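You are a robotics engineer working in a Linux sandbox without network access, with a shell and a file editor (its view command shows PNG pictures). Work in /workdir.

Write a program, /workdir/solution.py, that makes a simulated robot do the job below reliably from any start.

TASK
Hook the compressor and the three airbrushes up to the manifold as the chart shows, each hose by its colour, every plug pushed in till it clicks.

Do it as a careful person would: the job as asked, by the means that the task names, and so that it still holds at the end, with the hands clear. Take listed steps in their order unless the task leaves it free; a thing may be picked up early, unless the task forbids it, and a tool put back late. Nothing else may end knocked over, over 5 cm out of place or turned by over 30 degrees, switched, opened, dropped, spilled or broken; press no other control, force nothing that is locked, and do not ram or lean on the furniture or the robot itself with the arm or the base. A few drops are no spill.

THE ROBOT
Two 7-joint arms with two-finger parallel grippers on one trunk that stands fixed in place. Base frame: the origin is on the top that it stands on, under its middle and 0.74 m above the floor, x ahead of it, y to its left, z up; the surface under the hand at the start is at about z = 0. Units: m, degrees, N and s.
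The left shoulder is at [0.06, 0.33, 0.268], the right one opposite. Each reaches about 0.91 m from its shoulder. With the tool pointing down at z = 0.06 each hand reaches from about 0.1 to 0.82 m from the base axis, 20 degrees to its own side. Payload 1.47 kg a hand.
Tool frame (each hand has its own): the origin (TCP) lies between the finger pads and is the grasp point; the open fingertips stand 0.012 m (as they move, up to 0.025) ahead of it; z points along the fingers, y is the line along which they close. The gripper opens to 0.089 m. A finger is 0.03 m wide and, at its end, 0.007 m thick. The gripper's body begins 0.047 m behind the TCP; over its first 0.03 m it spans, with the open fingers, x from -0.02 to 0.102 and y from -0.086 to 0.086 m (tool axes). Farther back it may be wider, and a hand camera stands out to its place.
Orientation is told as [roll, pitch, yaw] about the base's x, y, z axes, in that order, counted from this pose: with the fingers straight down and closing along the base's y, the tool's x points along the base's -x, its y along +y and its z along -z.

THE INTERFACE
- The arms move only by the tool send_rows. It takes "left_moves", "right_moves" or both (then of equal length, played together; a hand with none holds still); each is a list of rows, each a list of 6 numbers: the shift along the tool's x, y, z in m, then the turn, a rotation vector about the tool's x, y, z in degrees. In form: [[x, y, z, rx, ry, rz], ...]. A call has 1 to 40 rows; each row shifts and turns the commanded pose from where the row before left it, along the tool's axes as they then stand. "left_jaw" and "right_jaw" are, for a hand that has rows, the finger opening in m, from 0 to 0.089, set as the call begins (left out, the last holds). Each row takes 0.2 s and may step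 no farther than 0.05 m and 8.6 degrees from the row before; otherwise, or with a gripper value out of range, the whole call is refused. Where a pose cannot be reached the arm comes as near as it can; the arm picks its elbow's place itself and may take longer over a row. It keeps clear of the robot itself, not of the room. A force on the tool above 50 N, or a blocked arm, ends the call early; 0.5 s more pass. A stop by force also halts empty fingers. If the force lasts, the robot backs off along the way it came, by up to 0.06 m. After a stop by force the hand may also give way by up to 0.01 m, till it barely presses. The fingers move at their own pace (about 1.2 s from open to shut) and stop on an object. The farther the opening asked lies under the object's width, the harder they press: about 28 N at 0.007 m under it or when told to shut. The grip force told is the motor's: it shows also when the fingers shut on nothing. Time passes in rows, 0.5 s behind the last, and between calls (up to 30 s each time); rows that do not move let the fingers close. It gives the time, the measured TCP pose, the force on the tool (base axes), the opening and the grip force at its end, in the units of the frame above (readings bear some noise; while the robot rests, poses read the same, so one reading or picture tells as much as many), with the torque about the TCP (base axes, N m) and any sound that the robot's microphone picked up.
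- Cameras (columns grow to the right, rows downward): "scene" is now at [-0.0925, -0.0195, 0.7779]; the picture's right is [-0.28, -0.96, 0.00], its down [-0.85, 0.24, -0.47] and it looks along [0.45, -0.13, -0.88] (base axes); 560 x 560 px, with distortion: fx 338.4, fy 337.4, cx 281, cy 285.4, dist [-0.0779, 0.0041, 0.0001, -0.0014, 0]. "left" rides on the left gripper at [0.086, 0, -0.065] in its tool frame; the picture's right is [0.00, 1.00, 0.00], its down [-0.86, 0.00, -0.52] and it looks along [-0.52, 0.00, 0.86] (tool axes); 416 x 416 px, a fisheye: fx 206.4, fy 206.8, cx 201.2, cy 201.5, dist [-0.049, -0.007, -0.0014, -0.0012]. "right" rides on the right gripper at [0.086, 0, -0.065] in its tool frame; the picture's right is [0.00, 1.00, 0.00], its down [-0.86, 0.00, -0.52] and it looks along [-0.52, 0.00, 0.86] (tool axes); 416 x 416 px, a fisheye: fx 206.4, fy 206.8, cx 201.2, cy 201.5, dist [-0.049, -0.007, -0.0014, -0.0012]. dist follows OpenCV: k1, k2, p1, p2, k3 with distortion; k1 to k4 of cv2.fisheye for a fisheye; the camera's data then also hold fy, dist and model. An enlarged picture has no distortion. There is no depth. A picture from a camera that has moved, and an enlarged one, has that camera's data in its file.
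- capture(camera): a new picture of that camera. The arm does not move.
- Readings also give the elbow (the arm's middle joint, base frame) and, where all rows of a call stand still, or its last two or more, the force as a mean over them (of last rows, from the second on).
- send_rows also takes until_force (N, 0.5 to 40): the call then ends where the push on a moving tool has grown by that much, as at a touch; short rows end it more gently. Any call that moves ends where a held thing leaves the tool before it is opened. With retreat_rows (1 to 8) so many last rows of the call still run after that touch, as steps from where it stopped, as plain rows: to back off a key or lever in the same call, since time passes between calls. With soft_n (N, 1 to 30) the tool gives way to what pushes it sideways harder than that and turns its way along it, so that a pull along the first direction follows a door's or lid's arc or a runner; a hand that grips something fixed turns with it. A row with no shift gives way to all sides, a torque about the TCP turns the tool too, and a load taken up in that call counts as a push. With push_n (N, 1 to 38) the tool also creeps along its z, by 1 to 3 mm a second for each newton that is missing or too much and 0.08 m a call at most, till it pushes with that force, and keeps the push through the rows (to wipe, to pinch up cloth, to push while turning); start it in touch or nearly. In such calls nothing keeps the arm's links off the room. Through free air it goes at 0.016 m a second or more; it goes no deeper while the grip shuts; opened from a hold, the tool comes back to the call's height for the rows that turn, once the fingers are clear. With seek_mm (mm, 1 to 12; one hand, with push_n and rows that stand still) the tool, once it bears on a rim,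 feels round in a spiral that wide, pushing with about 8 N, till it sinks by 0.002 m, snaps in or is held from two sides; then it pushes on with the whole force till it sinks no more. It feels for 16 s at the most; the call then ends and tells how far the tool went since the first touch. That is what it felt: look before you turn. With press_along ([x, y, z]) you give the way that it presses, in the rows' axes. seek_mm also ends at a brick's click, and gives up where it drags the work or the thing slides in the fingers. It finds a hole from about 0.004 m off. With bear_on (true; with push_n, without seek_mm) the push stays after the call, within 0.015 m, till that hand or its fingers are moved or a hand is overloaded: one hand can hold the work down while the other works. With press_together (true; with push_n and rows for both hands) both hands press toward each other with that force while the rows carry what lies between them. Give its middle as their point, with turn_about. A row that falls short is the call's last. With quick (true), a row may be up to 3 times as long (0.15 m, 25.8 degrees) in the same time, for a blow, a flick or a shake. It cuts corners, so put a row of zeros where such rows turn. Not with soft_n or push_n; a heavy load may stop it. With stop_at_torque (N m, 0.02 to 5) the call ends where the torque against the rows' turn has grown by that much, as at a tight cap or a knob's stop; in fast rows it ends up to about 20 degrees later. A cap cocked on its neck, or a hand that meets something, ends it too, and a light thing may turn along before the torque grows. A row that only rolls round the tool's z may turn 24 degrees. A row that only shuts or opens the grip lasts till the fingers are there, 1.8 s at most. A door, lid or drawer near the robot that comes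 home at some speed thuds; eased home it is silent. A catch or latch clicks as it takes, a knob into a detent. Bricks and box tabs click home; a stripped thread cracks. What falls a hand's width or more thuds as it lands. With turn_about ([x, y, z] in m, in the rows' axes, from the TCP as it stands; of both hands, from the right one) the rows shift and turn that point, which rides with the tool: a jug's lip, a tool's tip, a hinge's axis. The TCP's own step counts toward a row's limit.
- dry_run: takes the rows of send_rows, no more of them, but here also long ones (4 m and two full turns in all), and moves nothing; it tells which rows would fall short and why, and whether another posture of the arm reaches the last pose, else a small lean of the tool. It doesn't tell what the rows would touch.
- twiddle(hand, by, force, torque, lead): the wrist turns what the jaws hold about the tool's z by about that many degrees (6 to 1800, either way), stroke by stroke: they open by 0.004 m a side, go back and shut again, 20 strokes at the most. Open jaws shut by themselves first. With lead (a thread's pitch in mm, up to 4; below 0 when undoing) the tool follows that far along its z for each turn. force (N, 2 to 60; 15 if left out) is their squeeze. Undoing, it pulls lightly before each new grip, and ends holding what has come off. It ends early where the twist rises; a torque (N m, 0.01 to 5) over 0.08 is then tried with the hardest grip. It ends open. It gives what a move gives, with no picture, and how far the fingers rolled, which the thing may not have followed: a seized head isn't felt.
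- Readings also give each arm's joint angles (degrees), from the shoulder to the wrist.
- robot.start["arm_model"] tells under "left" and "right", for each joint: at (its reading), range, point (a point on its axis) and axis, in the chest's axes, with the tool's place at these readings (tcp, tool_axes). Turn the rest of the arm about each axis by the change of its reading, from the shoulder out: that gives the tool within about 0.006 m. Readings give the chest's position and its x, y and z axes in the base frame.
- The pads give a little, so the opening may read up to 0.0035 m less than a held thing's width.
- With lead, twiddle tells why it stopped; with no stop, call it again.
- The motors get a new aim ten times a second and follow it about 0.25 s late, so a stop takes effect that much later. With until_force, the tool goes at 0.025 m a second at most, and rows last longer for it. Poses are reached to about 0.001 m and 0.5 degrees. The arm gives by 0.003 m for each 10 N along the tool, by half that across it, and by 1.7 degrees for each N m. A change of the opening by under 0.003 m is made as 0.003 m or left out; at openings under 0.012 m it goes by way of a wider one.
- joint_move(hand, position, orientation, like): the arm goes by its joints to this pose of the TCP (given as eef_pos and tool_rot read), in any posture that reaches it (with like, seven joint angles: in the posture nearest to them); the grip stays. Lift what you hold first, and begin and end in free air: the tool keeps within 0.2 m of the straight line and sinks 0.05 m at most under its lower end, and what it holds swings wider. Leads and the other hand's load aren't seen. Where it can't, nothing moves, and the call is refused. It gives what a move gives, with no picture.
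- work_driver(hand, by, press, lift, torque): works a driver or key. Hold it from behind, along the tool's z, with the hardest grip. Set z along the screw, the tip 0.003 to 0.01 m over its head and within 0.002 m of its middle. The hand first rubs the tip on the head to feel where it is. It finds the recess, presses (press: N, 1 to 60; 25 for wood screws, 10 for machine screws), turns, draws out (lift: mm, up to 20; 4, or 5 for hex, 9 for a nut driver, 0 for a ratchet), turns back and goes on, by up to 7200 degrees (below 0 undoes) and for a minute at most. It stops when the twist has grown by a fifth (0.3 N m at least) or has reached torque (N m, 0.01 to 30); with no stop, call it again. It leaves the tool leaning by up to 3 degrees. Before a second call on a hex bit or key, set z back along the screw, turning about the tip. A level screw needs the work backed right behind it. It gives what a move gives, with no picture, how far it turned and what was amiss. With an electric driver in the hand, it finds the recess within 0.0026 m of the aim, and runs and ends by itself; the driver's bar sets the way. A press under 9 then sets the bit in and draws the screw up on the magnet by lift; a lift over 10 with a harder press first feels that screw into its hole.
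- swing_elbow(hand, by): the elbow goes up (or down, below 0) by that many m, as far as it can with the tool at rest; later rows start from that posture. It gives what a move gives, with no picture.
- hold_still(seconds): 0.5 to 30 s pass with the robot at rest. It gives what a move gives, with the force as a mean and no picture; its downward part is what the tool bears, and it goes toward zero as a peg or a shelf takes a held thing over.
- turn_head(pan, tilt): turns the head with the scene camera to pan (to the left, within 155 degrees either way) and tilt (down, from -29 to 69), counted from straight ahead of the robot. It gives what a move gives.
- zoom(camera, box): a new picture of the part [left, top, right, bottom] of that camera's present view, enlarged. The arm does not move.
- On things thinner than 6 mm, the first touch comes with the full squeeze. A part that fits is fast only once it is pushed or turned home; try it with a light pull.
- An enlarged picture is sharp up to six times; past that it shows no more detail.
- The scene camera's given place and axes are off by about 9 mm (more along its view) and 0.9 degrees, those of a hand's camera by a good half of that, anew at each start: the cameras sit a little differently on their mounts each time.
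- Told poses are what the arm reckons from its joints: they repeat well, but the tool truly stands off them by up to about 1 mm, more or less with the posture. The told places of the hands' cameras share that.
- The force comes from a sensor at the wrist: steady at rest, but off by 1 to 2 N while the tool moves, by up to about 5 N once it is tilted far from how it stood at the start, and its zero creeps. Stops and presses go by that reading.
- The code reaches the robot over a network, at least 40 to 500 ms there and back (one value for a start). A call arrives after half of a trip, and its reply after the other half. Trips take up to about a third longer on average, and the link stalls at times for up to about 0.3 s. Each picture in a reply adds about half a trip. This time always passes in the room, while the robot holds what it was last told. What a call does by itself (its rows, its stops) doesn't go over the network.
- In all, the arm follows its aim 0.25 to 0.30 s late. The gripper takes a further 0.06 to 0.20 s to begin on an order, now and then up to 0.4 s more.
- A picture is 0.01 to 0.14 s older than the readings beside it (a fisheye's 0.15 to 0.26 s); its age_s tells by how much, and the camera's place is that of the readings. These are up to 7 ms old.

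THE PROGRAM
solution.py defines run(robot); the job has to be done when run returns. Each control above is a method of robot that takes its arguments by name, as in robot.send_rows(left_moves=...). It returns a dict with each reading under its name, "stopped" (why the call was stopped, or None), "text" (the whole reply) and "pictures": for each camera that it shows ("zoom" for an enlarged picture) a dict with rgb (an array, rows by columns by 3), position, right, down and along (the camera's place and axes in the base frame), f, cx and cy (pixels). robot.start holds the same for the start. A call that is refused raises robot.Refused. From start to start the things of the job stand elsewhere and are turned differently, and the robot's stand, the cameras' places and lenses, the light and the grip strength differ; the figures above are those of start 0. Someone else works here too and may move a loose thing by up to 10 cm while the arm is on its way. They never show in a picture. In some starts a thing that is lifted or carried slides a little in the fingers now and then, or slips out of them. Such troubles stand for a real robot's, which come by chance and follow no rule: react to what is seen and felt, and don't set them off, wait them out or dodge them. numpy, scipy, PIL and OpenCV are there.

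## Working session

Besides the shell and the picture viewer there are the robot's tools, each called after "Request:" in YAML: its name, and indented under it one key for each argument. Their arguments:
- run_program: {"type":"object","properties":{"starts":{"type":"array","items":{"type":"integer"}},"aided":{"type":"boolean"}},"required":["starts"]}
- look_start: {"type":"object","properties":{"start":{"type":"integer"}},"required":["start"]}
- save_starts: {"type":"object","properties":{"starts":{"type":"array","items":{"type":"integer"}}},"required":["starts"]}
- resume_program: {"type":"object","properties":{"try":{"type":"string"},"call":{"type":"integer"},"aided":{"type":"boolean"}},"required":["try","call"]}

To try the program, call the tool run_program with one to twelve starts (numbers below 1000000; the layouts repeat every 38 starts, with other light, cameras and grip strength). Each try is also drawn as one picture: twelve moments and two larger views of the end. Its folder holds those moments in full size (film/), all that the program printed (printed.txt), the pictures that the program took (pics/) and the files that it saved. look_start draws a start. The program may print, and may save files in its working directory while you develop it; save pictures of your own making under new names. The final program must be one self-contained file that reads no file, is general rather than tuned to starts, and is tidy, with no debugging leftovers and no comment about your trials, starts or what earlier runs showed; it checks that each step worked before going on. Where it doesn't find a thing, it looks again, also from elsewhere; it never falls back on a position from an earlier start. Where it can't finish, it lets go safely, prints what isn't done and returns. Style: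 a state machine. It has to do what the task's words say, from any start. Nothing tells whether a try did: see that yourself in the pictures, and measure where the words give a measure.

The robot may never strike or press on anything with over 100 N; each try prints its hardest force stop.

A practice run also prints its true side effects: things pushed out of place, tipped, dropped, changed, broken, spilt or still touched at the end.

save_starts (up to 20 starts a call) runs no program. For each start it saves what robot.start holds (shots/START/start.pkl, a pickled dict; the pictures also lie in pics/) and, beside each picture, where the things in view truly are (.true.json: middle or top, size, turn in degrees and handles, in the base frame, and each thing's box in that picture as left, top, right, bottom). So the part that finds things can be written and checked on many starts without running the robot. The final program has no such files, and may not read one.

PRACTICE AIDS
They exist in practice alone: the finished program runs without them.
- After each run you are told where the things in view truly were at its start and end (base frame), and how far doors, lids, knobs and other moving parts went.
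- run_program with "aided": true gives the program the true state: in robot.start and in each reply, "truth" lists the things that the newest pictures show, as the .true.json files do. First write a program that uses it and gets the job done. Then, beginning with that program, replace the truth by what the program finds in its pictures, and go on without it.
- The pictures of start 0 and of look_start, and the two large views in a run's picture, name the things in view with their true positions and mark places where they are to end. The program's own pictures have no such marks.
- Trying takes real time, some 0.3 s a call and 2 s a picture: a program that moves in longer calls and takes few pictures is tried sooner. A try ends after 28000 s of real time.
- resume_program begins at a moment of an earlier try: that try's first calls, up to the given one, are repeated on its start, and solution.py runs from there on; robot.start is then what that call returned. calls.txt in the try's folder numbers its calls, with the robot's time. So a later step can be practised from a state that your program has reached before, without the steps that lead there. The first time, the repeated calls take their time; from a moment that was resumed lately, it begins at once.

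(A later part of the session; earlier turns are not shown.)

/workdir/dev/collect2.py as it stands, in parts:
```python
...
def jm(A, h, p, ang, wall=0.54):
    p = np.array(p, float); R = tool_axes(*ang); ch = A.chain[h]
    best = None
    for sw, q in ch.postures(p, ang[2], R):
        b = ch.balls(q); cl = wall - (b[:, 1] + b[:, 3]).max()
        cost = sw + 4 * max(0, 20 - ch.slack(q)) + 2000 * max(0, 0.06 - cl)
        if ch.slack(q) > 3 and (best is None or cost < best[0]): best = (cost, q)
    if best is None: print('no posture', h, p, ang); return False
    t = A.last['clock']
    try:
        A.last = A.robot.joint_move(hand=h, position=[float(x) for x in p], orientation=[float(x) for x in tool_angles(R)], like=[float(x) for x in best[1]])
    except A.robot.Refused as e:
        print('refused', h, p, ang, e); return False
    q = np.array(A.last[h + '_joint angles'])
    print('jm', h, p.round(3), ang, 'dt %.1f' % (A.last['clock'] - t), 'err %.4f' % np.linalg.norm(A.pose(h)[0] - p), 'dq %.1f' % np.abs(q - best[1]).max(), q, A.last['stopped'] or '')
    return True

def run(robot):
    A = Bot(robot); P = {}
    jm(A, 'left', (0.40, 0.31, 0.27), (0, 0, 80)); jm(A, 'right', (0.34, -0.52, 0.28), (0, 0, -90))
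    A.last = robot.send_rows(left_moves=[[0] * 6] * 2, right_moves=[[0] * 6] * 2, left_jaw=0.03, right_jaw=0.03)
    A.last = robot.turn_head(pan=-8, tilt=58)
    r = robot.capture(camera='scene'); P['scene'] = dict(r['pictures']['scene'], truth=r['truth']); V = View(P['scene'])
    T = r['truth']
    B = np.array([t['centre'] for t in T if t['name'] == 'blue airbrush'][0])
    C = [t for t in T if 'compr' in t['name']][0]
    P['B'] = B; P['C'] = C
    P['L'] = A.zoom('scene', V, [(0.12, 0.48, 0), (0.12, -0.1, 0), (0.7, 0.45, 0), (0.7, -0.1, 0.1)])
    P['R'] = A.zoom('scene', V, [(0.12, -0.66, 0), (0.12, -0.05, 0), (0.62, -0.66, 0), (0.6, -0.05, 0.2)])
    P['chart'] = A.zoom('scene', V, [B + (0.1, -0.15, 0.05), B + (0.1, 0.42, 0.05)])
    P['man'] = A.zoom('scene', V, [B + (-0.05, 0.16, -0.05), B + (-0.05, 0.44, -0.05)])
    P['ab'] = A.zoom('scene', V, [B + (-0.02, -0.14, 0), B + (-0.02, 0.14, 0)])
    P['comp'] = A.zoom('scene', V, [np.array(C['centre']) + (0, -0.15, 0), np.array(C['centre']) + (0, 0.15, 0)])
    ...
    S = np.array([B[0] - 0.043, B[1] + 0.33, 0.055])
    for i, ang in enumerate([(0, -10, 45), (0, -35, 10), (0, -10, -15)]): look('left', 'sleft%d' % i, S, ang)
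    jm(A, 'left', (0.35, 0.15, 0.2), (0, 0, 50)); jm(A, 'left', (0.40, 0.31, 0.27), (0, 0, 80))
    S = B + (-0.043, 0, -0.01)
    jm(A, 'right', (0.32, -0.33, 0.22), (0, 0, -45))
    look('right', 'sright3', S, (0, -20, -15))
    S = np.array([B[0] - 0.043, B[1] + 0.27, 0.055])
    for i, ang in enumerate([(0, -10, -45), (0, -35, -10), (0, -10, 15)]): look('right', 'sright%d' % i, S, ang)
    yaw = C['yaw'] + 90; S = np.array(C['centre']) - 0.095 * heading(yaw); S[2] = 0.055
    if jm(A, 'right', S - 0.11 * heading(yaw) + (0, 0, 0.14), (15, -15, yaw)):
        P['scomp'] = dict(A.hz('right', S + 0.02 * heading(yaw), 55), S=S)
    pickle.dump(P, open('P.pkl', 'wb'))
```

Request:
run_program:
  starts: [1,2,3,4,5,6,7,8,9]
  aided: true

```text
start 1: the program ran to its end; ended at 49 s after 36 calls; force stops 0; side effects: none; picture: runs/011_start1/film.png
truly, at the start (base frame, m): black airbrush hose middle [0.429, 0.076, 0.004]; black hose plug middle [0.384, 0.294, 0.007], turned 12.0 degrees; black hose plug middle [0.475, -0.142, 0.007], turned 12.0 degrees; pink airbrush hose middle [0.412, -0.163, 0.004]; pink hose plug middle [0.43, 0.135, 0.008], turned -13.0 degrees; pink hose plug middle [0.4, -0.461, 0.007], turned -3.0 degrees; blue airbrush hose middle [0.336, 0.008, 0.004]; blue hose plug middle [0.299, 0.304, 0.007], turned 7.0 degrees; blue hose plug middle [0.375, -0.287, 0.007], turned 7.0 degrees; teal airbrush hose middle [0.22, -0.134, 0.003]; teal hose plug middle [0.277, 0.205, 0.007], turned -10.0 degrees; teal hose plug middle [0.163, -0.472, 0.007], turned -10.0 degrees; blue airbrush middle [0.518, -0.305, 0.103], turned -90.0 degrees; pink airbrush middle [0.518, -0.22, 0.103], turned -90.0 degrees; teal airbrush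 middle [0.518, -0.39, 0.103], turned -90.0 degrees; bench compressor middle [0.581, 0.221, 0.061], turned -85.0 degrees
truly, at the end (base frame, m): black airbrush hose middle [0.429, 0.076, 0.004]; black hose plug middle [0.384, 0.294, 0.007], turned 12.0 degrees; black hose plug middle [0.475, -0.142, 0.007], turned 12.0 degrees; pink airbrush hose middle [0.412, -0.163, 0.004]; pink hose plug middle [0.43, 0.135, 0.008], turned -13.0 degrees; pink hose plug middle [0.4, -0.461, 0.007], turned -3.0 degrees; blue airbrush hose middle [0.336, 0.008, 0.004]; blue hose plug middle [0.299, 0.304, 0.007], turned 7.0 degrees; blue hose plug middle [0.375, -0.287, 0.007], turned 7.0 degrees; teal airbrush hose middle [0.22, -0.134, 0.003]; teal hose plug middle [0.277, 0.205, 0.007], turned -10.0 degrees; teal hose plug middle [0.163, -0.472, 0.007], turned -10.0 degrees; bench compressor middle [0.581, 0.221, 0.061], turned -85.0 degrees; hook-up chart middle [0.674, -0.077, 0.188], turned -93.0 degrees
jm left [0.4  0.31 0.27] (0, 0, 80) dt 1.9 err 0.0005 dq 0.4 [ 3.800e+00 -2.670e+01 -4.000e-01  1.354e+02 -1.000e-01  7.130e+01
 -9.670e+01] 
jm right [ 0.34 -0.52  0.28] (0, 0, -90) dt 3.1 err 0.0005 dq 2.4 [ -31.8  -27.4   -2.   134.4   -0.9   73.  -123.4] 
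jm left [0.35 0.15 0.2 ] (0, 0, 80) dt 7.0 err 0.0010 dq 0.2 [  6.  -25.4  24.  144.1  11.6  60.1 -78. ] 
jm right [ 0.33 -0.37  0.22] (0, 0, -90) dt 1.6 err 0.0007 dq 1.1 [ -9.6 -40.3   1.1 152.8   0.7  67.6 -99.1] 
jm left [0.458 0.008 0.166] (0, -10, 45) dt 3.8 err 0.0007 dq 2.1 [ 40.7  11.2   2.1 114.2 -12.7  54.7 -85. ] 
jm left [0.407 0.013 0.146] (0, -35, 10) dt 3.4 err 0.0008 dq 4.4 [ 4.720e+01  1.000e-01  4.200e+00  1.377e+02 -5.530e+01  3.760e+01
 -7.470e+01] 
jm left [0.452 0.031 0.166] (0, -10, -15) dt 3.4 err 0.0011 dq 0.3 [  38.6    2.9    0.   127.    -5.9   41.1 -152.2] 
jm left [0.35 0.15 0.2 ] (0, 0, 50) dt 2.5 err 0.0008 dq 1.4 [   7.3  -25.5   22.8  144.3   10.9   59.6 -107.3] 
jm left [0.4  0.31 0.27] (0, 0, 80) dt 2.4 err 0.0006 dq 0.2 [ 3.500e+00 -2.660e+01  1.000e-01  1.353e+02 -2.000e-01  7.140e+01
 -9.640e+01] 
jm right [ 0.32 -0.33  0.22] (0, 0, -45) dt 1.9 err 0.0004 dq 1.4 [   1.4  -43.6   -1.2  154.5   -1.    69.  -134.2] 
jm right [ 0.434 -0.294  0.198] (0, -20, -15) dt 1.7 err 0.0007 dq 1.0 [   7.7  -28.8    0.9  155.3  -12.5   35.8 -147.6] 
jm right [ 0.458 -0.018  0.166] (0, -10, -45) dt 3.1 err 0.0004 dq 2.4 [ 39.7  10.3   2.4 115.5 -12.9  54.5 -85.7] 
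jm right [ 0.407 -0.023  0.146] (0, -35, -10) dt 2.6 err 0.0001 dq 4.8 [ 45.7  -1.3   4.8 139.4 -55.7  36.9 -75.2] 
jm right [ 0.452 -0.041  0.166] (0, -10, 15) dt 3.2 err 0.0006 dq 0.9 [  38.5    1.7   -0.9  128.4   -5.7   41.  -153.5] 
jm right [0.377 0.203 0.195] (15, -15, 5.0) dt 2.5 err 0.0011 dq 3.6 [  56.7   17.2    3.6  107.9   -7.9   34.2 -121.3]

start 2: the program crashed; ended at 12 s after 5 calls; force stops 0; side effects: none; picture: runs/011_start2/film.png
truly, at the start (base frame, m): black airbrush hose middle [0.334, -0.028, 0.004]; black hose plug middle [0.352, 0.195, 0.007], turned -4.0 degrees; black hose plug middle [0.317, -0.25, 0.007], turned -4.0 degrees; pink airbrush hose middle [0.385, -0.288, 0.004]; pink hose plug middle [0.372, 0.01, 0.007], turned 3.0 degrees; pink hose plug middle [0.398, -0.585, 0.007], turned 3.0 degrees; blue airbrush hose middle [0.242, -0.202, 0.004]; blue hose plug middle [0.233, 0.096, 0.007], turned 2.0 degrees; blue hose plug middle [0.252, -0.5, 0.007], turned 2.0 degrees; teal airbrush hose middle [0.162, -0.124, 0.003]; teal hose plug middle [0.118, 0.216, 0.007], turned 7.0 degrees; teal hose plug middle [0.207, -0.464, 0.007], turned 7.0 degrees; bench compressor middle [0.614, 0.12, 0.061], turned -88.0 degrees; pink airbrush middle [0.468, -0.32, 0.103], turned -90.0 degrees; hook-up chart middle [0.61, -0.326, 0.188], turned -92.0 degrees; teal airbrush middle [0.468, -0.49, 0.103], turned -90.0 degrees
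truly, at the end (base frame, m): black airbrush hose middle [0.334, -0.028, 0.004]; black hose plug middle [0.352, 0.195, 0.007], turned -4.0 degrees; black hose plug middle [0.317, -0.25, 0.007], turned -4.0 degrees; pink airbrush hose middle [0.385, -0.288, 0.004]; pink hose plug middle [0.372, 0.01, 0.007], turned 3.0 degrees; pink hose plug middle [0.398, -0.585, 0.007], turned 3.0 degrees; blue airbrush hose middle [0.242, -0.202, 0.004]; blue hose plug middle [0.233, 0.096, 0.007], turned 2.0 degrees; blue hose plug middle [0.252, -0.5, 0.007], turned 2.0 degrees; teal airbrush hose middle [0.162, -0.124, 0.003]; teal hose plug middle [0.118, 0.216, 0.007], turned 7.0 degrees; teal hose plug middle [0.207, -0.464, 0.007], turned 7.0 degrees; teal airbrush middle [0.468, -0.49, 0.103], turned -90.0 degrees; blue airbrush middle [0.468, -0.405, 0.103], turned -90.0 degrees; pink airbrush middle [0.468, -0.32, 0.103], turned -90.0 degrees; hook-up chart middle [0.61, -0.326, 0.188], turned -92.0 degrees
jm left [0.4  0.31 0.27] (0, 0, 80) dt 2.5 err 0.0003 dq 0.2 [ 3.600e+00 -2.660e+01 -1.000e-01  1.353e+02 -2.000e-01  7.140e+01
 -9.640e+01] 
jm right [ 0.34 -0.52  0.28] (0, 0, -90) dt 5.4 err 0.0006 dq 2.3 [ -31.8  -27.3   -2.   134.2   -0.8   73.2 -123.6] 
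Traceback (most recent call last):
  File "solution.py", line 291, in run
    C = [t for t in T if 'compr' in t['name']][0]
        ~~~~~~~~~~~~~~~~~~~~~~~~~~~~~~~~~~~~~~^^^
IndexError: list index out of range

start 3: the program ran to its end; ended at 43 s after 36 calls; force stops 0; side effects: none; picture: runs/011_start3/film.png
truly, at the start (base frame, m): black airbrush hose middle [0.411, -0.04, 0.004]; black hose plug middle [0.43, 0.182, 0.007], turned -5.0 degrees; black hose plug middle [0.392, -0.262, 0.007], turned -5.0 degrees; pink airbrush hose middle [0.367, -0.11, 0.004]; pink hose plug middle [0.362, 0.189, 0.007], turned -1.0 degrees; pink hose plug middle [0.378, -0.407, 0.007], turned 2.0 degrees; blue airbrush hose middle [0.334, -0.014, 0.004]; blue hose plug middle [0.352, 0.284, 0.007], turned -5.0 degrees; blue hose plug middle [0.317, -0.311, 0.007], turned -3.0 degrees; teal airbrush hose middle [0.275, -0.069, 0.003]; teal hose plug middle [0.281, 0.274, 0.007], turned -1.0 degrees; teal hose plug middle [0.27, -0.412, 0.007], turned -1.0 degrees; pink airbrush middle [0.518, -0.22, 0.103], turned -90.0 degrees; blue airbrush middle [0.518, -0.305, 0.103], turned -90.0 degrees; teal airbrush middle [0.518, -0.39, 0.103], turned -90.0 degrees; hook-up chart middle [0.68, -0.125, 0.188], turned -94.0 degrees
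truly, at the end (base frame, m): black airbrush hose middle [0.411, -0.04, 0.004]; black hose plug middle [0.43, 0.182, 0.007], turned -5.0 degrees; black hose plug middle [0.392, -0.262, 0.007], turned -5.0 degrees; pink airbrush hose middle [0.367, -0.11, 0.004]; pink hose plug middle [0.362, 0.189, 0.007], turned -1.0 degrees; pink hose plug middle [0.378, -0.407, 0.007], turned 2.0 degrees; blue airbrush hose middle [0.334, -0.014, 0.004]; blue hose plug middle [0.352, 0.284, 0.007], turned -5.0 degrees; blue hose plug middle [0.317, -0.311, 0.007], turned -3.0 degrees; teal airbrush hose middle [0.275, -0.069, 0.003]; teal hose plug middle [0.281, 0.274, 0.007], turned -1.0 degrees; teal hose plug middle [0.27, -0.412, 0.007], turned -1.0 degrees; bench compressor middle [0.601, 0.229, 0.061], turned -54.0 degrees; hook-up chart middle [0.68, -0.125, 0.188], turned -94.0 degrees; pink airbrush middle [0.518, -0.22, 0.103], turned -90.0 degrees; blue airbrush middle [0.518, -0.305, 0.103], turned -90.0 degrees
jm left [0.4  0.31 0.27] (0, 0, 80) dt 1.8 err 0.0006 dq 0.3 [  3.5 -26.5  -0.2 135.2   0.   71.5 -96.4] 
jm right [ 0.34 -0.52  0.28] (0, 0, -90) dt 2.9 err 0.0006 dq 2.0 [ -32.2  -27.1   -1.7  134.1   -0.8   73.2 -123.3] 
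jm left [0.35 0.15 0.2 ] (0, 0, 80) dt 5.8 err 0.0006 dq 0.3 [  6.2 -25.7  23.9 144.3  11.5  59.8 -77.9] 
jm right [ 0.33 -0.37  0.22] (0, 0, -90) dt 1.6 err 0.0006 dq 1.2 [ -9.6 -40.2   1.2 152.6   0.6  67.7 -98.8] 
jm left [0.458 0.008 0.166] (0, -10, 45) dt 2.6 err 0.0005 dq 1.4 [ 41.5  11.5   1.4 113.9 -12.8  55.  -84.8] 
jm left [0.407 0.013 0.146] (0, -35, 10) dt 2.3 err 0.0004 dq 3.7 [ 4.800e+01  1.000e-01  3.700e+00  1.378e+02 -5.560e+01  3.780e+01
 -7.450e+01] 
jm left [0.452 0.031 0.166] (0, -10, -15) dt 3.3 err 0.0004 dq 0.7 [  39.3    2.7   -0.7  127.4   -6.6   40.9 -151.6] 
jm left [0.35 0.15 0.2 ] (0, 0, 50) dt 2.4 err 0.0003 dq 1.1 [   7.   -25.4   23.   144.3   11.2   59.7 -107.7] 
jm left [0.4  0.31 0.27] (0, 0, 80) dt 1.6 err 0.0012 dq 0.3 [ 3.500e+00 -2.660e+01 -3.000e-01  1.353e+02 -1.000e-01  7.140e+01
 -9.660e+01] 
jm right [ 0.32 -0.33  0.22] (0, 0, -45) dt 1.7 err 0.0003 dq 1.4 [   1.4  -43.6   -1.4  154.5   -0.8   69.  -134.5] 
jm right [ 0.434 -0.294  0.198] (0, -20, -15) dt 1.8 err 0.0010 dq 1.2 [   9.4  -28.6   -0.7  155.1  -14.7   35.9 -145.7] 
jm right [ 0.458 -0.018  0.166] (0, -10, -45) dt 2.7 err 0.0009 dq 1.7 [ 40.2  10.3   1.7 115.5 -12.6  54.3 -85.7] 
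jm right [ 0.407 -0.023  0.146] (0, -35, -10) dt 2.4 err 0.0006 dq 4.4 [ 46.3  -1.2   4.4 139.4 -56.3  37.1 -74.4] 
jm right [ 0.452 -0.041  0.166] (0, -10, 15) dt 3.1 err 0.0007 dq 1.5 [  39.     1.7   -1.5  128.5   -5.7   40.7 -153.6] 
jm right [0.435 0.109 0.195] (15, -15, 36.0) dt 2.9 err 0.0005 dq 0.5 [ -18.    29.6   70.9  114.   -24.7   39.4 -155.1]

start 4: the program ran to its end; ended at 36 s after 35 calls; force stops 0; side effects: none; picture: runs/011_start4/film.png
truly, at the start (base frame, m): black airbrush hose middle [0.432, 0.13, 0.004]; black hose plug middle [0.411, 0.352, 0.007], turned 5.0 degrees; black hose plug middle [0.453, -0.092, 0.007], turned 5.0 degrees; pink airbrush hose middle [0.367, -0.081, 0.005]; pink hose plug middle [0.359, 0.214, 0.007], turned 5.0 degrees; pink hose plug middle [0.411, -0.373, 0.007], turned 20.0 degrees; blue airbrush hose middle [0.331, 0.041, 0.005]; blue hose plug middle [0.298, 0.337, 0.007], turned 7.0 degrees; blue hose plug middle [0.332, -0.255, 0.008], turned -14.0 degrees; teal airbrush hose middle [0.251, 0.09, 0.003]; teal hose plug middle [0.288, 0.431, 0.007], turned -7.0 degrees; teal hose plug middle [0.215, -0.251, 0.007], turned -6.0 degrees; blue airbrush middle [0.518, -0.255, 0.103], turned -90.0 degrees; pink airbrush middle [0.518, -0.17, 0.103], turned -90.0 degrees; teal airbrush middle [0.518, -0.34, 0.103], turned -90.0 degrees; hook-up chart middle [0.658, -0.173, 0.188], turned -89.0 degrees
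truly, at the end (base frame, m): black airbrush hose middle [0.432, 0.13, 0.004]; black hose plug middle [0.411, 0.352, 0.007], turned 5.0 degrees; black hose plug middle [0.453, -0.092, 0.007], turned 5.0 degrees; pink airbrush hose middle [0.367, -0.081, 0.005]; pink hose plug middle [0.359, 0.214, 0.007], turned 5.0 degrees; pink hose plug middle [0.411, -0.373, 0.007], turned 20.0 degrees; blue airbrush hose middle [0.331, 0.041, 0.005]; blue hose plug middle [0.298, 0.337, 0.007], turned 7.0 degrees; blue hose plug middle [0.332, -0.255, 0.008], turned -14.0 degrees; teal airbrush hose middle [0.251, 0.09, 0.003]; teal hose plug middle [0.288, 0.431, 0.007], turned -7.0 degrees; teal hose plug middle [0.215, -0.251, 0.007], turned -6.0 degrees; pink airbrush middle [0.518, -0.17, 0.103], turned -90.0 degrees; hook-up chart middle [0.658, -0.173, 0.188], turned -89.0 degrees; blue airbrush middle [0.518, -0.255, 0.103], turned -90.0 degrees; bench compressor middle [0.588, 0.329, 0.061], turned -58.0 degrees
jm left [0.4  0.31 0.27] (0, 0, 80) dt 2.0 err 0.0001 dq 0.4 [  3.8 -26.6  -0.4 135.4  -0.2  71.3 -96.3] 
jm right [ 0.34 -0.52  0.28] (0, 0, -90) dt 3.0 err 0.0005 dq 2.2 [ -32.   -27.6   -1.8  134.5   -0.8   72.9 -123.3] 
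jm left [0.35 0.15 0.2 ] (0, 0, 80) dt 3.1 err 0.0003 dq 0.5 [  6.1 -25.4  24.  144.2  11.3  59.9 -77.7] 
jm right [ 0.33 -0.37  0.22] (0, 0, -90) dt 1.3 err 0.0002 dq 1.0 [ -9.4 -40.4   1.  152.8   0.4  67.5 -98.8] 
jm left [0.458 0.058 0.166] (0, -10, 45) dt 2.6 err 0.0012 dq 8.8 [ 29.6   5.6   8.8 121.6 -13.6  52.7 -88.4] 
jm left [0.407 0.063 0.146] (0, -35, 10) dt 2.7 err 0.0005 dq 3.3 [ 42.6  -6.7   3.3 145.6 -57.8  33.8 -76.8] 
jm left [0.452 0.081 0.166] (0, -10, -15) dt 2.5 err 0.0007 dq 3.4 [ 105.3   -8.   -71.1  133.2  -16.7   40.9 -149.3] 
jm left [0.35 0.15 0.2 ] (0, 0, 50) dt 3.0 err 0.0009 dq 0.9 [   6.7  -25.4   23.2  144.2   11.2   59.7 -107.5] 
jm left [0.4  0.31 0.27] (0, 0, 80) dt 1.3 err 0.0014 dq 0.2 [ 3.400e+00 -2.650e+01 -2.000e-01  1.352e+02 -1.000e-01  7.140e+01
 -9.680e+01] 
jm right [ 0.32 -0.33  0.22] (0, 0, -45) dt 1.5 err 0.0008 dq 1.5 [   1.5  -43.5   -1.1  154.5   -1.    69.  -134.1] 
jm right [ 0.434 -0.244  0.198] (0, -20, -15) dt 1.7 err 0.0006 dq 0.8 [  17.7  -26.    -0.7  152.8  -17.8   37.4 -135.2] 
jm right [0.458 0.032 0.166] (0, -10, -45) dt 2.8 err 0.0010 dq 1.0 [ 44.9  16.3   1.  107.2 -12.2  57.1 -82.4] 
jm right [0.407 0.027 0.146] (0, -35, -10) dt 2.7 err 0.0008 dq 1.7 [ 53.7   5.5   1.7 130.8 -52.7  40.9 -74.3] 
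jm right [0.452 0.009 0.166] (0, -10, 15) dt 2.5 err 0.0005 dq 2.9 [  39.5    7.4    2.9  121.3   -7.3   42.7 -147.5] 
refused right [0.41415014 0.22036655 0.195     ] (15, -15, 32.0) it found no way there; nothing moved

start 5: the program ran to its end; ended at 36 s after 35 calls; force stops 0; side effects: none; picture: runs/011_start5/film.png
truly, at the start (base frame, m): black airbrush hose middle [0.408, 0.169, 0.004]; black hose plug middle [0.373, 0.389, 0.007], turned 9.0 degrees; black hose plug middle [0.443, -0.051, 0.007], turned 9.0 degrees; pink airbrush hose middle [0.362, 0.044, 0.004]; pink hose plug middle [0.306, 0.337, 0.007], turned 11.0 degrees; pink hose plug middle [0.419, -0.248, 0.007], turned 11.0 degrees; blue airbrush hose middle [0.322, -0.053, 0.004]; blue hose plug middle [0.297, 0.244, 0.007], turned 5.0 degrees; blue hose plug middle [0.348, -0.35, 0.007], turned 5.0 degrees; teal airbrush hose middle [0.214, 0.032, 0.003]; teal hose plug middle [0.254, 0.373, 0.007], turned -7.0 degrees; teal hose plug middle [0.174, -0.309, 0.007], turned -7.0 degrees; pink airbrush middle [0.518, -0.17, 0.103], turned -90.0 degrees; blue airbrush middle [0.518, -0.255, 0.103], turned -90.0 degrees; teal airbrush middle [0.518, -0.34, 0.103], turned -90.0 degrees; hook-up chart middle [0.664, -0.085, 0.188], turned -92.0 degrees
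truly, at the end (base frame, m): black airbrush hose middle [0.408, 0.169, 0.004]; black hose plug middle [0.373, 0.389, 0.007], turned 9.0 degrees; black hose plug middle [0.443, -0.051, 0.007], turned 9.0 degrees; pink airbrush hose middle [0.362, 0.044, 0.004]; pink hose plug middle [0.306, 0.337, 0.007], turned 11.0 degrees; pink hose plug middle [0.419, -0.248, 0.007], turned 11.0 degrees; blue airbrush hose middle [0.322, -0.053, 0.004]; blue hose plug middle [0.297, 0.244, 0.007], turned 5.0 degrees; blue hose plug middle [0.348, -0.35, 0.007], turned 5.0 degrees; teal airbrush hose middle [0.214, 0.032, 0.003]; teal hose plug middle [0.254, 0.373, 0.007], turned -7.0 degrees; teal hose plug middle [0.174, -0.309, 0.007], turned -7.0 degrees; pink airbrush middle [0.518, -0.17, 0.103], turned -90.0 degrees; hook-up chart middle [0.664, -0.085, 0.188], turned -92.0 degrees; bench compressor middle [0.55, 0.249, 0.061], turned -116.0 degrees; blue airbrush middle [0.518, -0.255, 0.103], turned -90.0 degrees
jm left [0.4  0.31 0.27] (0, 0, 80) dt 1.8 err 0.0007 dq 0.3 [  3.6 -26.5  -0.3 135.2  -0.2  71.5 -96.5] 
jm right [ 0.34 -0.52  0.28] (0, 0, -90) dt 3.0 err 0.0004 dq 2.4 [ -31.8  -27.2   -2.1  134.1   -0.8   73.2 -123.3] 
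jm left [0.35 0.15 0.2 ] (0, 0, 80) dt 3.3 err 0.0008 dq 0.4 [  5.8 -25.5  24.2 144.2  11.6  59.9 -77.8] 
jm right [ 0.33 -0.37  0.22] (0, 0, -90) dt 1.4 err 0.0004 dq 1.1 [ -9.5 -40.3   0.9 152.7   0.6  67.6 -98.9] 
jm left [0.458 0.058 0.166] (0, -10, 45) dt 1.9 err 0.0014 dq 0.6 [ 37.6   5.8   0.5 121.4 -12.7  52.3 -89.2] 
jm left [0.407 0.063 0.146] (0, -35, 10) dt 2.0 err 0.0004 dq 5.0 [ 40.9  -6.9   4.9 146.  -58.   33.4 -76.5] 
jm left [0.452 0.081 0.166] (0, -10, -15) dt 2.5 err 0.0003 dq 2.9 [ 105.8   -8.   -71.5  133.1  -16.6   41.  -149.4] 
jm left [0.35 0.15 0.2 ] (0, 0, 50) dt 3.1 err 0.0001 dq 1.3 [   7.2  -25.4   22.9  144.4   11.    59.6 -107.3] 
jm left [0.4  0.31 0.27] (0, 0, 80) dt 2.1 err 0.0005 dq 0.3 [ 3.700e+00 -2.690e+01 -1.000e-01  1.356e+02 -2.000e-01  7.120e+01
 -9.640e+01] 
jm right [ 0.32 -0.33  0.22] (0, 0, -45) dt 1.5 err 0.0004 dq 1.7 [   1.7  -43.5   -1.4  154.5   -1.1   69.  -134.2] 
jm right [ 0.434 -0.244  0.198] (0, -20, -15) dt 1.5 err 0.0004 dq 0.9 [  17.9  -26.    -0.9  152.7  -17.9   37.5 -135.4] 
jm right [0.458 0.032 0.166] (0, -10, -45) dt 2.9 err 0.0003 dq 0.4 [ 46.1  16.2  -0.2 107.2 -11.9  57.  -82.6] 
jm right [0.407 0.027 0.146] (0, -35, -10) dt 2.7 err 0.0006 dq 0.4 [ 54.9   5.6   0.4 130.8 -53.1  40.8 -74.1] 
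jm right [0.452 0.009 0.166] (0, -10, 15) dt 2.5 err 0.0004 dq 1.7 [  40.7    7.4    1.7  121.4   -7.4   42.6 -147.4] 
refused right [0.36574722 0.33886609 0.195     ] (15, -15, -26.0) it found no way there; nothing moved

start 6: the program ran to its end; ended at 51 s after 36 calls; force stops 0; side effects: none; picture: runs/011_start6/film.png
truly, at the start (base frame, m): black airbrush hose middle [0.446, 0.002, 0.007]; black hose plug middle [0.462, 0.225, 0.007], turned -5.0 degrees; black hose plug middle [0.426, -0.22, 0.007], turned 178.0 degrees; pink airbrush hose middle [0.418, -0.203, 0.005]; pink hose plug middle [0.476, 0.081, 0.007], turned 4.0 degrees; pink hose plug middle [0.37, -0.49, 0.007], turned 7.0 degrees; blue airbrush hose middle [0.396, -0.207, 0.004]; blue hose plug middle [0.422, 0.079, 0.007], turned -25.0 degrees; blue hose plug middle [0.42, -0.498, 0.007], turned -4.0 degrees; teal airbrush hose middle [0.298, -0.116, 0.003]; teal hose plug middle [0.358, 0.222, 0.007], turned -10.0 degrees; teal hose plug middle [0.24, -0.454, 0.007], turned -10.0 degrees; blue airbrush middle [0.518, -0.355, 0.103], turned -90.0 degrees; pink airbrush middle [0.518, -0.27, 0.103], turned -90.0 degrees; teal airbrush middle [0.518, -0.44, 0.103], turned -90.0 degrees; hook-up chart middle [0.685, -0.227, 0.188], turned -91.0 degrees
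truly, at the end (base frame, m): black airbrush hose middle [0.446, 0.002, 0.007]; black hose plug middle [0.462, 0.225, 0.007], turned -5.0 degrees; black hose plug middle [0.426, -0.22, 0.007], turned 178.0 degrees; pink airbrush hose middle [0.418, -0.203, 0.005]; pink hose plug middle [0.476, 0.081, 0.007], turned 4.0 degrees; pink hose plug middle [0.37, -0.49, 0.007], turned 7.0 degrees; blue airbrush hose middle [0.396, -0.207, 0.004]; blue hose plug middle [0.422, 0.079, 0.007], turned -25.0 degrees; blue hose plug middle [0.42, -0.498, 0.007], turned -4.0 degrees; teal airbrush hose middle [0.298, -0.116, 0.003]; teal hose plug middle [0.358, 0.222, 0.007], turned -10.0 degrees; teal hose plug middle [0.24, -0.454, 0.007], turned -10.0 degrees; bench compressor middle [0.624, 0.169, 0.061], turned -80.0 degrees; pink airbrush middle [0.518, -0.27, 0.103], turned -90.0 degrees; hook-up chart middle [0.685, -0.227, 0.188], turned -91.0 degrees
jm left [0.4  0.31 0.27] (0, 0, 80) dt 1.9 err 0.0011 dq 0.7 [  3.9 -26.9  -0.7 135.7  -0.2  71.1 -96.6] 
jm right [ 0.34 -0.52  0.28] (0, 0, -90) dt 3.1 err 0.0005 dq 2.2 [ -32.   -27.3   -1.9  134.3   -0.6   73.  -123.4] 
jm left [0.35 0.15 0.2 ] (0, 0, 80) dt 7.8 err 0.0009 dq 0.7 [  6.6 -25.5  23.5 144.3  11.4  59.8 -77.7] 
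jm right [ 0.33 -0.37  0.22] (0, 0, -90) dt 1.7 err 0.0007 dq 0.9 [ -7.5 -40.2  -0.6 152.7  -0.7  67.5 -97.6] 
jm left [ 0.458 -0.042  0.166] (0, -10, 45) dt 3.7 err 0.0004 dq 2.3 [ 44.6  17.9   2.3 104.9 -12.5  58.2 -81.4] 
jm left [ 0.407 -0.037  0.146] (0, -35, 10) dt 2.6 err 0.0005 dq 2.5 [ 53.7   7.    2.5 129.  -52.8  41.5 -73.8] 
jm left [ 0.452 -0.019  0.166] (0, -10, -15) dt 3.4 err 0.0007 dq 0.2 [ 4.330e+01  8.600e+00 -1.000e-01  1.198e+02 -6.700e+00  4.290e+01
 -1.473e+02] 
jm left [0.35 0.15 0.2 ] (0, 0, 50) dt 2.6 err 0.0004 dq 1.6 [   7.4  -25.4   22.4  144.3   11.3   59.8 -107.6] 
jm left [0.4  0.31 0.27] (0, 0, 80) dt 1.8 err 0.0007 dq 0.4 [ 3.600e+00 -2.660e+01 -4.000e-01  1.353e+02 -1.000e-01  7.130e+01
 -9.660e+01] 
jm right [ 0.32 -0.33  0.22] (0, 0, -45) dt 1.9 err 0.0004 dq 1.5 [   1.5  -43.6   -1.1  154.5   -1.    69.  -134. ] 
jm right [ 0.434 -0.344  0.198] (0, -20, -15) dt 1.9 err 0.0001 dq 0.5 [  15.5  -30.6  -16.1  155.6  -22.7   36.8 -148.4] 
jm right [ 0.458 -0.068  0.166] (0, -10, -45) dt 3.8 err 0.0009 dq 3.6 [ 33.7   4.4   3.6 123.2 -13.2  51.8 -89.9] 
jm right [ 0.407 -0.073  0.146] (0, -35, -10) dt 3.6 err 0.0005 dq 2.1 [ 42.5  -8.1   2.  147.3 -58.5  32.9 -77. ] 
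jm right [ 0.452 -0.091  0.166] (0, -10, 15) dt 3.4 err 0.0005 dq 1.8 [  99.7   -8.7  -66.5  134.1  -16.9   41.1 -150.1] 
jm right [0.422 0.133 0.195] (15, -15, 10.0) dt 3.3 err 0.0005 dq 1.9 [  49.8   11.5    1.9  115.8    2.5   31.9 -142.2]

start 7: the program ran to its end; ended at 41 s after 36 calls; force stops 0; side effects: none; picture: runs/011_start7/film.png
truly, at the start (base frame, m): black airbrush hose middle [0.468, -0.021, 0.004]; black hose plug middle [0.504, 0.199, 0.007], turned -9.0 degrees; black hose plug middle [0.433, -0.242, 0.007], turned -9.0 degrees; pink airbrush hose middle [0.409, 0.015, 0.004]; pink hose plug middle [0.458, 0.309, 0.007], turned -9.0 degrees; pink hose plug middle [0.361, -0.279, 0.007], turned -9.0 degrees; blue airbrush hose middle [0.339, -0.169, 0.004]; blue hose plug middle [0.397, 0.119, 0.007], turned -24.0 degrees; blue hose plug middle [0.336, -0.465, 0.007], turned 1.0 degrees; teal airbrush hose middle [0.283, -0.08, 0.003]; teal hose plug middle [0.332, 0.26, 0.007], turned -11.0 degrees; teal hose plug middle [0.238, -0.42, 0.007], turned -8.0 degrees; pink airbrush middle [0.518, -0.22, 0.103], turned -90.0 degrees; blue airbrush middle [0.518, -0.305, 0.103], turned -90.0 degrees; hook-up chart middle [0.67, -0.114, 0.188], turned -93.0 degrees; teal airbrush middle [0.518, -0.39, 0.103], turned -90.0 degrees
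truly, at the end (base frame, m): black airbrush hose middle [0.468, -0.021, 0.004]; black hose plug middle [0.504, 0.199, 0.007], turned -9.0 degrees; black hose plug middle [0.433, -0.242, 0.007], turned -9.0 degrees; pink airbrush hose middle [0.409, 0.015, 0.004]; pink hose plug middle [0.458, 0.309, 0.007], turned -9.0 degrees; pink hose plug middle [0.361, -0.279, 0.007], turned -9.0 degrees; blue airbrush hose middle [0.339, -0.169, 0.004]; blue hose plug middle [0.397, 0.119, 0.007], turned -24.0 degrees; blue hose plug middle [0.336, -0.465, 0.007], turned 1.0 degrees; teal airbrush hose middle [0.283, -0.08, 0.003]; teal hose plug middle [0.332, 0.26, 0.007], turned -11.0 degrees; teal hose plug middle [0.238, -0.42, 0.007], turned -8.0 degrees; bench compressor middle [0.648, 0.26, 0.061], turned -55.0 degrees; hook-up chart middle [0.67, -0.114, 0.188], turned -93.0 degrees; pink airbrush middle [0.518, -0.22, 0.103], turned -90.0 degrees
jm left [0.4  0.31 0.27] (0, 0, 80) dt 1.9 err 0.0007 dq 0.3 [  3.6 -26.6  -0.2 135.4  -0.2  71.2 -96.4] 
jm right [ 0.34 -0.52  0.28] (0, 0, -90) dt 2.8 err 0.0006 dq 1.6 [ -32.5  -27.4   -1.4  134.3   -0.6   73.1 -123.7] 
jm left [0.35 0.15 0.2 ] (0, 0, 80) dt 3.7 err 0.0006 dq 0.1 [  5.8 -25.5  24.1 144.2  11.8  60.  -78.2] 
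jm right [ 0.33 -0.37  0.22] (0, 0, -90) dt 1.4 err 0.0009 dq 1.3 [ -9.7 -40.6   1.3 152.8   0.7  67.6 -99.1] 
jm left [0.458 0.008 0.166] (0, -10, 45) dt 2.9 err 0.0005 dq 2.4 [ 40.4  11.5   2.4 113.7 -12.7  55.2 -84.9] 
jm left [0.407 0.013 0.146] (0, -35, 10) dt 2.8 err 0.0007 dq 4.6 [ 4.690e+01  1.000e-01  4.600e+00  1.377e+02 -5.560e+01  3.790e+01
 -7.440e+01] 
jm left [0.452 0.031 0.166] (0, -10, -15) dt 2.7 err 0.0006 dq 0.3 [  38.3    2.7    0.2  127.3   -6.1   40.9 -152.4] 
jm left [0.35 0.15 0.2 ] (0, 0, 50) dt 2.0 err 0.0012 dq 1.2 [   7.   -25.5   22.8  144.3   11.2   59.8 -107.9] 
jm left [0.4  0.31 0.27] (0, 0, 80) dt 2.1 err 0.0007 dq 0.3 [  3.1 -26.6   0.3 135.3   0.3  71.3 -97. ] 
jm right [ 0.32 -0.33  0.22] (0, 0, -45) dt 1.6 err 0.0002 dq 1.4 [   1.4  -43.6   -1.   154.5   -1.    69.  -133.9] 
jm right [ 0.434 -0.294  0.198] (0, -20, -15) dt 1.5 err 0.0004 dq 1.3 [   9.7  -28.8   -1.1  155.3  -14.8   35.9 -145.8] 
jm right [ 0.458 -0.018  0.166] (0, -10, -45) dt 3.1 err 0.0007 dq 2.3 [ 39.7  10.    2.3 115.9 -13.   54.1 -85.4] 
jm right [ 0.407 -0.023  0.146] (0, -35, -10) dt 2.8 err 0.0007 dq 4.9 [ 45.6  -1.3   4.8 139.4 -55.9  36.8 -74.9] 
jm right [ 0.452 -0.041  0.166] (0, -10, 15) dt 2.8 err 0.0006 dq 0.9 [  38.5    1.7   -0.8  128.4   -6.    40.9 -153.3] 
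jm right [0.48  0.142 0.195] (15, -15, 35.0) dt 3.1 err 0.0004 dq 0.4 [  -5.3   37.5   61.8   99.7  -29.6   45.1 -153.5]

start 8: the program ran to its end; ended at 32 s after 35 calls; force stops 0; side effects: none; picture: runs/011_start8/film.png
truly, at the start (base frame, m): black airbrush hose middle [0.414, 0.098, 0.004]; black hose plug middle [0.455, 0.317, 0.007], turned -10.0 degrees; black hose plug middle [0.374, -0.121, 0.007], turned -10.0 degrees; pink airbrush hose middle [0.45, -0.094, 0.004]; pink hose plug middle [0.456, 0.204, 0.007], turned 1.0 degrees; pink hose plug middle [0.443, -0.392, 0.007], turned -1.0 degrees; blue airbrush hose middle [0.405, -0.172, 0.004]; blue hose plug middle [0.445, 0.123, 0.007], turned -7.0 degrees; blue hose plug middle [0.365, -0.468, 0.007], turned -8.0 degrees; teal airbrush hose middle [0.235, -0.162, 0.003]; teal hose plug middle [0.213, 0.181, 0.007], turned 4.0 degrees; teal hose plug middle [0.258, -0.504, 0.007], turned 4.0 degrees; pink airbrush middle [0.518, -0.22, 0.103], turned -90.0 degrees; blue airbrush middle [0.518, -0.305, 0.103], turned -90.0 degrees; hook-up chart middle [0.655, -0.143, 0.188], turned -92.0 degrees; bench compressor middle [0.607, 0.19, 0.061], turned -119.0 degrees
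truly, at the end (base frame, m): black airbrush hose middle [0.414, 0.098, 0.004]; black hose plug middle [0.455, 0.317, 0.007], turned -10.0 degrees; black hose plug middle [0.374, -0.121, 0.007], turned -10.0 degrees; pink airbrush hose middle [0.45, -0.094, 0.004]; pink hose plug middle [0.456, 0.204, 0.007], turned 1.0 degrees; pink hose plug middle [0.443, -0.392, 0.007], turned -1.0 degrees; blue airbrush hose middle [0.405, -0.172, 0.004]; blue hose plug middle [0.445, 0.123, 0.007], turned -7.0 degrees; blue hose plug middle [0.365, -0.468, 0.007], turned -8.0 degrees; teal airbrush hose middle [0.235, -0.162, 0.003]; teal hose plug middle [0.213, 0.181, 0.007], turned 4.0 degrees; teal hose plug middle [0.258, -0.504, 0.007], turned 4.0 degrees; pink airbrush middle [0.518, -0.22, 0.103], turned -90.0 degrees; hook-up chart middle [0.655, -0.143, 0.188], turned -92.0 degrees; blue airbrush middle [0.518, -0.305, 0.103], turned -90.0 degrees; bench compressor middle [0.607, 0.19, 0.061], turned -119.0 degrees
jm left [0.4  0.31 0.27] (0, 0, 80) dt 1.9 err 0.0002 dq 0.4 [ 3.700e+00 -2.650e+01 -3.000e-01  1.353e+02 -1.000e-01  7.140e+01
 -9.660e+01] 
jm right [ 0.34 -0.52  0.28] (0, 0, -90) dt 3.1 err 0.0008 dq 2.0 [ -32.1  -27.4   -1.9  134.3   -0.7   73.1 -123.7] 
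jm left [0.35 0.15 0.2 ] (0, 0, 80) dt 2.5 err 0.0007 dq 0.3 [  6.1 -25.6  24.  144.4  11.5  59.6 -78.1] 
jm right [ 0.33 -0.37  0.22] (0, 0, -90) dt 1.4 err 0.0002 dq 1.2 [ -9.6 -40.3   1.  152.7   0.7  67.5 -99.3] 
jm left [0.458 0.008 0.166] (0, -10, 45) dt 1.8 err 0.0006 dq 2.4 [ 40.4  11.7   2.4 113.5 -12.5  55.4 -85.1] 
jm left [0.407 0.013 0.146] (0, -35, 10) dt 2.0 err 0.0006 dq 4.6 [ 47.    0.    4.6 137.8 -55.8  37.9 -74.3] 
jm left [0.452 0.031 0.166] (0, -10, -15) dt 2.5 err 0.0001 dq 0.4 [  38.2    2.8    0.3  127.1   -5.9   41.1 -152.2] 
jm left [0.35 0.15 0.2 ] (0, 0, 50) dt 1.8 err 0.0004 dq 1.3 [   7.2  -25.3   22.7  144.2   11.3   59.9 -108. ] 
jm left [0.4  0.31 0.27] (0, 0, 80) dt 2.4 err 0.0009 dq 0.2 [ 3.500e+00 -2.670e+01  1.000e-01  1.354e+02 -1.000e-01  7.120e+01
 -9.650e+01] 
jm right [ 0.32 -0.33  0.22] (0, 0, -45) dt 1.5 err 0.0004 dq 1.5 [   1.5  -43.6   -1.2  154.5   -0.9   69.1 -134.1] 
jm right [ 0.434 -0.294  0.198] (0, -20, -15) dt 1.5 err 0.0004 dq 1.0 [   7.7  -28.7    0.7  155.3  -12.5   35.7 -147.6] 
jm right [ 0.458 -0.018  0.166] (0, -10, -45) dt 2.2 err 0.0005 dq 1.8 [ 40.2  10.4   1.8 115.2 -12.7  54.8 -85.4] 
jm right [ 0.407 -0.023  0.146] (0, -35, -10) dt 1.9 err 0.0001 dq 4.4 [ 46.1  -1.4   4.3 139.5 -56.   36.8 -74.8] 
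jm right [ 0.452 -0.041  0.166] (0, -10, 15) dt 2.5 err 0.0004 dq 1.4 [  38.9    1.8   -1.4  128.3   -5.7   41.  -153.6] 
refused right [0.42770296 0.28938597 0.195     ] (15, -15, -29.0) it found no way there; nothing moved

start 9: the program ran to its end; ended at 46 s after 36 calls; force stops 0; side effects: none; picture: runs/011_start9/film.png
truly, at the start (base frame, m): black airbrush hose middle [0.464, 0.061, 0.004]; black hose plug middle [0.47, 0.284, 0.007], turned -1.0 degrees; black hose plug middle [0.46, -0.161, 0.007], turned -1.0 degrees; pink airbrush hose middle [0.341, 0.034, 0.004]; pink hose plug middle [0.331, 0.332, 0.007], turned 2.0 degrees; pink hose plug middle [0.352, -0.264, 0.007], turned 2.0 degrees; blue airbrush hose middle [0.23, -0.011, 0.005]; blue hose plug middle [0.191, 0.279, 0.007], turned -8.0 degrees; blue hose plug middle [0.302, -0.297, 0.007], turned 6.0 degrees; teal airbrush hose middle [0.24, -0.052, 0.003]; teal hose plug middle [0.26, 0.29, 0.007], turned -3.0 degrees; teal hose plug middle [0.224, -0.394, 0.007], turned -3.0 degrees; pink airbrush middle [0.518, -0.22, 0.103], turned -90.0 degrees; blue airbrush middle [0.518, -0.305, 0.103], turned -90.0 degrees; teal airbrush middle [0.518, -0.39, 0.103], turned -90.0 degrees; hook-up chart middle [0.648, -0.134, 0.188], turned -90.0 degrees
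truly, at the end (base frame, m): black airbrush hose middle [0.464, 0.061, 0.004]; black hose plug middle [0.47, 0.284, 0.007], turned -1.0 degrees; black hose plug middle [0.46, -0.161, 0.007], turned -1.0 degrees; pink airbrush hose middle [0.341, 0.034, 0.004]; pink hose plug middle [0.331, 0.332, 0.007], turned 2.0 degrees; pink hose plug middle [0.352, -0.264, 0.007], turned 2.0 degrees; blue airbrush hose middle [0.23, -0.011, 0.005]; blue hose plug middle [0.191, 0.279, 0.007], turned -8.0 degrees; blue hose plug middle [0.302, -0.297, 0.007], turned 6.0 degrees; teal airbrush hose middle [0.24, -0.052, 0.003]; teal hose plug middle [0.26, 0.29, 0.007], turned -3.0 degrees; teal hose plug middle [0.224, -0.394, 0.007], turned -3.0 degrees; bench compressor middle [0.611, 0.189, 0.061], turned -76.0 degrees; hook-up chart middle [0.648, -0.134, 0.188], turned -90.0 degrees; pink airbrush middle [0.518, -0.22, 0.103], turned -90.0 degrees
jm left [0.4  0.31 0.27] (0, 0, 80) dt 1.8 err 0.0008 dq 0.4 [ 3.700e+00 -2.650e+01 -4.000e-01  1.354e+02 -1.000e-01  7.130e+01
 -9.660e+01] 
jm right [ 0.34 -0.52  0.28] (0, 0, -90) dt 3.2 err 0.0009 dq 1.8 [ -32.4  -27.1   -1.5  134.1   -0.6   73.3 -123.6] 
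jm left [0.35 0.15 0.2 ] (0, 0, 80) dt 5.9 err 0.0008 dq 0.3 [  6.  -25.7  24.1 144.5  11.6  59.7 -77.9] 
jm right [ 0.33 -0.37  0.22] (0, 0, -90) dt 1.6 err 0.0006 dq 0.5 [ -7.9 -40.2  -0.5 152.6  -0.4  67.8 -98.1] 
jm left [0.458 0.008 0.166] (0, -10, 45) dt 3.5 err 0.0008 dq 2.0 [ 40.8  11.3   2.  114.1 -12.9  54.8 -84.8] 
jm left [0.407 0.013 0.146] (0, -35, 10) dt 2.4 err 0.0011 dq 4.2 [ 47.3  -0.2   4.2 138.1 -55.7  37.6 -74.2] 
jm left [0.452 0.031 0.166] (0, -10, -15) dt 3.1 err 0.0006 dq 0.3 [  38.7    2.7   -0.2  127.3   -5.9   41.  -152.4] 
jm left [0.35 0.15 0.2 ] (0, 0, 50) dt 2.5 err 0.0009 dq 1.4 [   7.2  -25.7   22.7  144.6   11.2   59.6 -107.8] 
jm left [0.4  0.31 0.27] (0, 0, 80) dt 1.5 err 0.0013 dq 0.2 [ 3.400e+00 -2.670e+01 -2.000e-01  1.355e+02 -1.000e-01  7.120e+01
 -9.650e+01] 
jm right [ 0.32 -0.33  0.22] (0, 0, -45) dt 1.8 err 0.0002 dq 1.6 [   1.6  -43.6   -1.3  154.5   -1.    69.  -134. ] 
jm right [ 0.434 -0.294  0.198] (0, -20, -15) dt 1.7 err 0.0002 dq 1.0 [   9.4  -28.7   -1.   155.3  -14.1   36.  -146.5] 
jm right [ 0.458 -0.018  0.166] (0, -10, -45) dt 3.5 err 0.0010 dq 1.8 [ 40.1  10.1   1.8 115.6 -12.9  54.3 -85.6] 
jm right [ 0.407 -0.023  0.146] (0, -35, -10) dt 3.3 err 0.0007 dq 4.4 [ 46.2  -1.2   4.4 139.2 -55.8  37.3 -75. ] 
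jm right [ 0.452 -0.041  0.166] (0, -10, 15) dt 3.1 err 0.0009 dq 1.4 [  38.9    1.8   -1.4  128.3   -5.7   40.9 -153.3] 
jm right [0.412 0.139 0.195] (15, -15, 14.0) dt 2.6 err 0.0018 dq 2.7 [  49.9   11.3    2.7  116.2    4.1   31.8 -146.5]
```

```bash
cd /workdir && python - <<'E'
s=open('dev/collect2.py').read()
s=s.replace("    print('jm', h, p.round(3)","    if A.last['stopped']: print('jm', h, p.round(3)")
s=s.replace("    T = r['truth']\n","    T = r['truth'] + robot.start['truth']\n")
s=s.replace("    yaw = C['yaw'] + 90;","    jm(A, 'left', (0.25, 0.36, 0.3), (0, 0, 80))\n    yaw = C['yaw'] + 90;")
s=s.replace("    if jm(A, 'right', S - 0.11","    if S[1] < 0.2 and jm(A, 'right', S - 0.11")
open('dev/collect2.py','w').write(s)
E
cat src/a_geometry.py dev/collect2.py > solution.py
```

```text
(no output)
```

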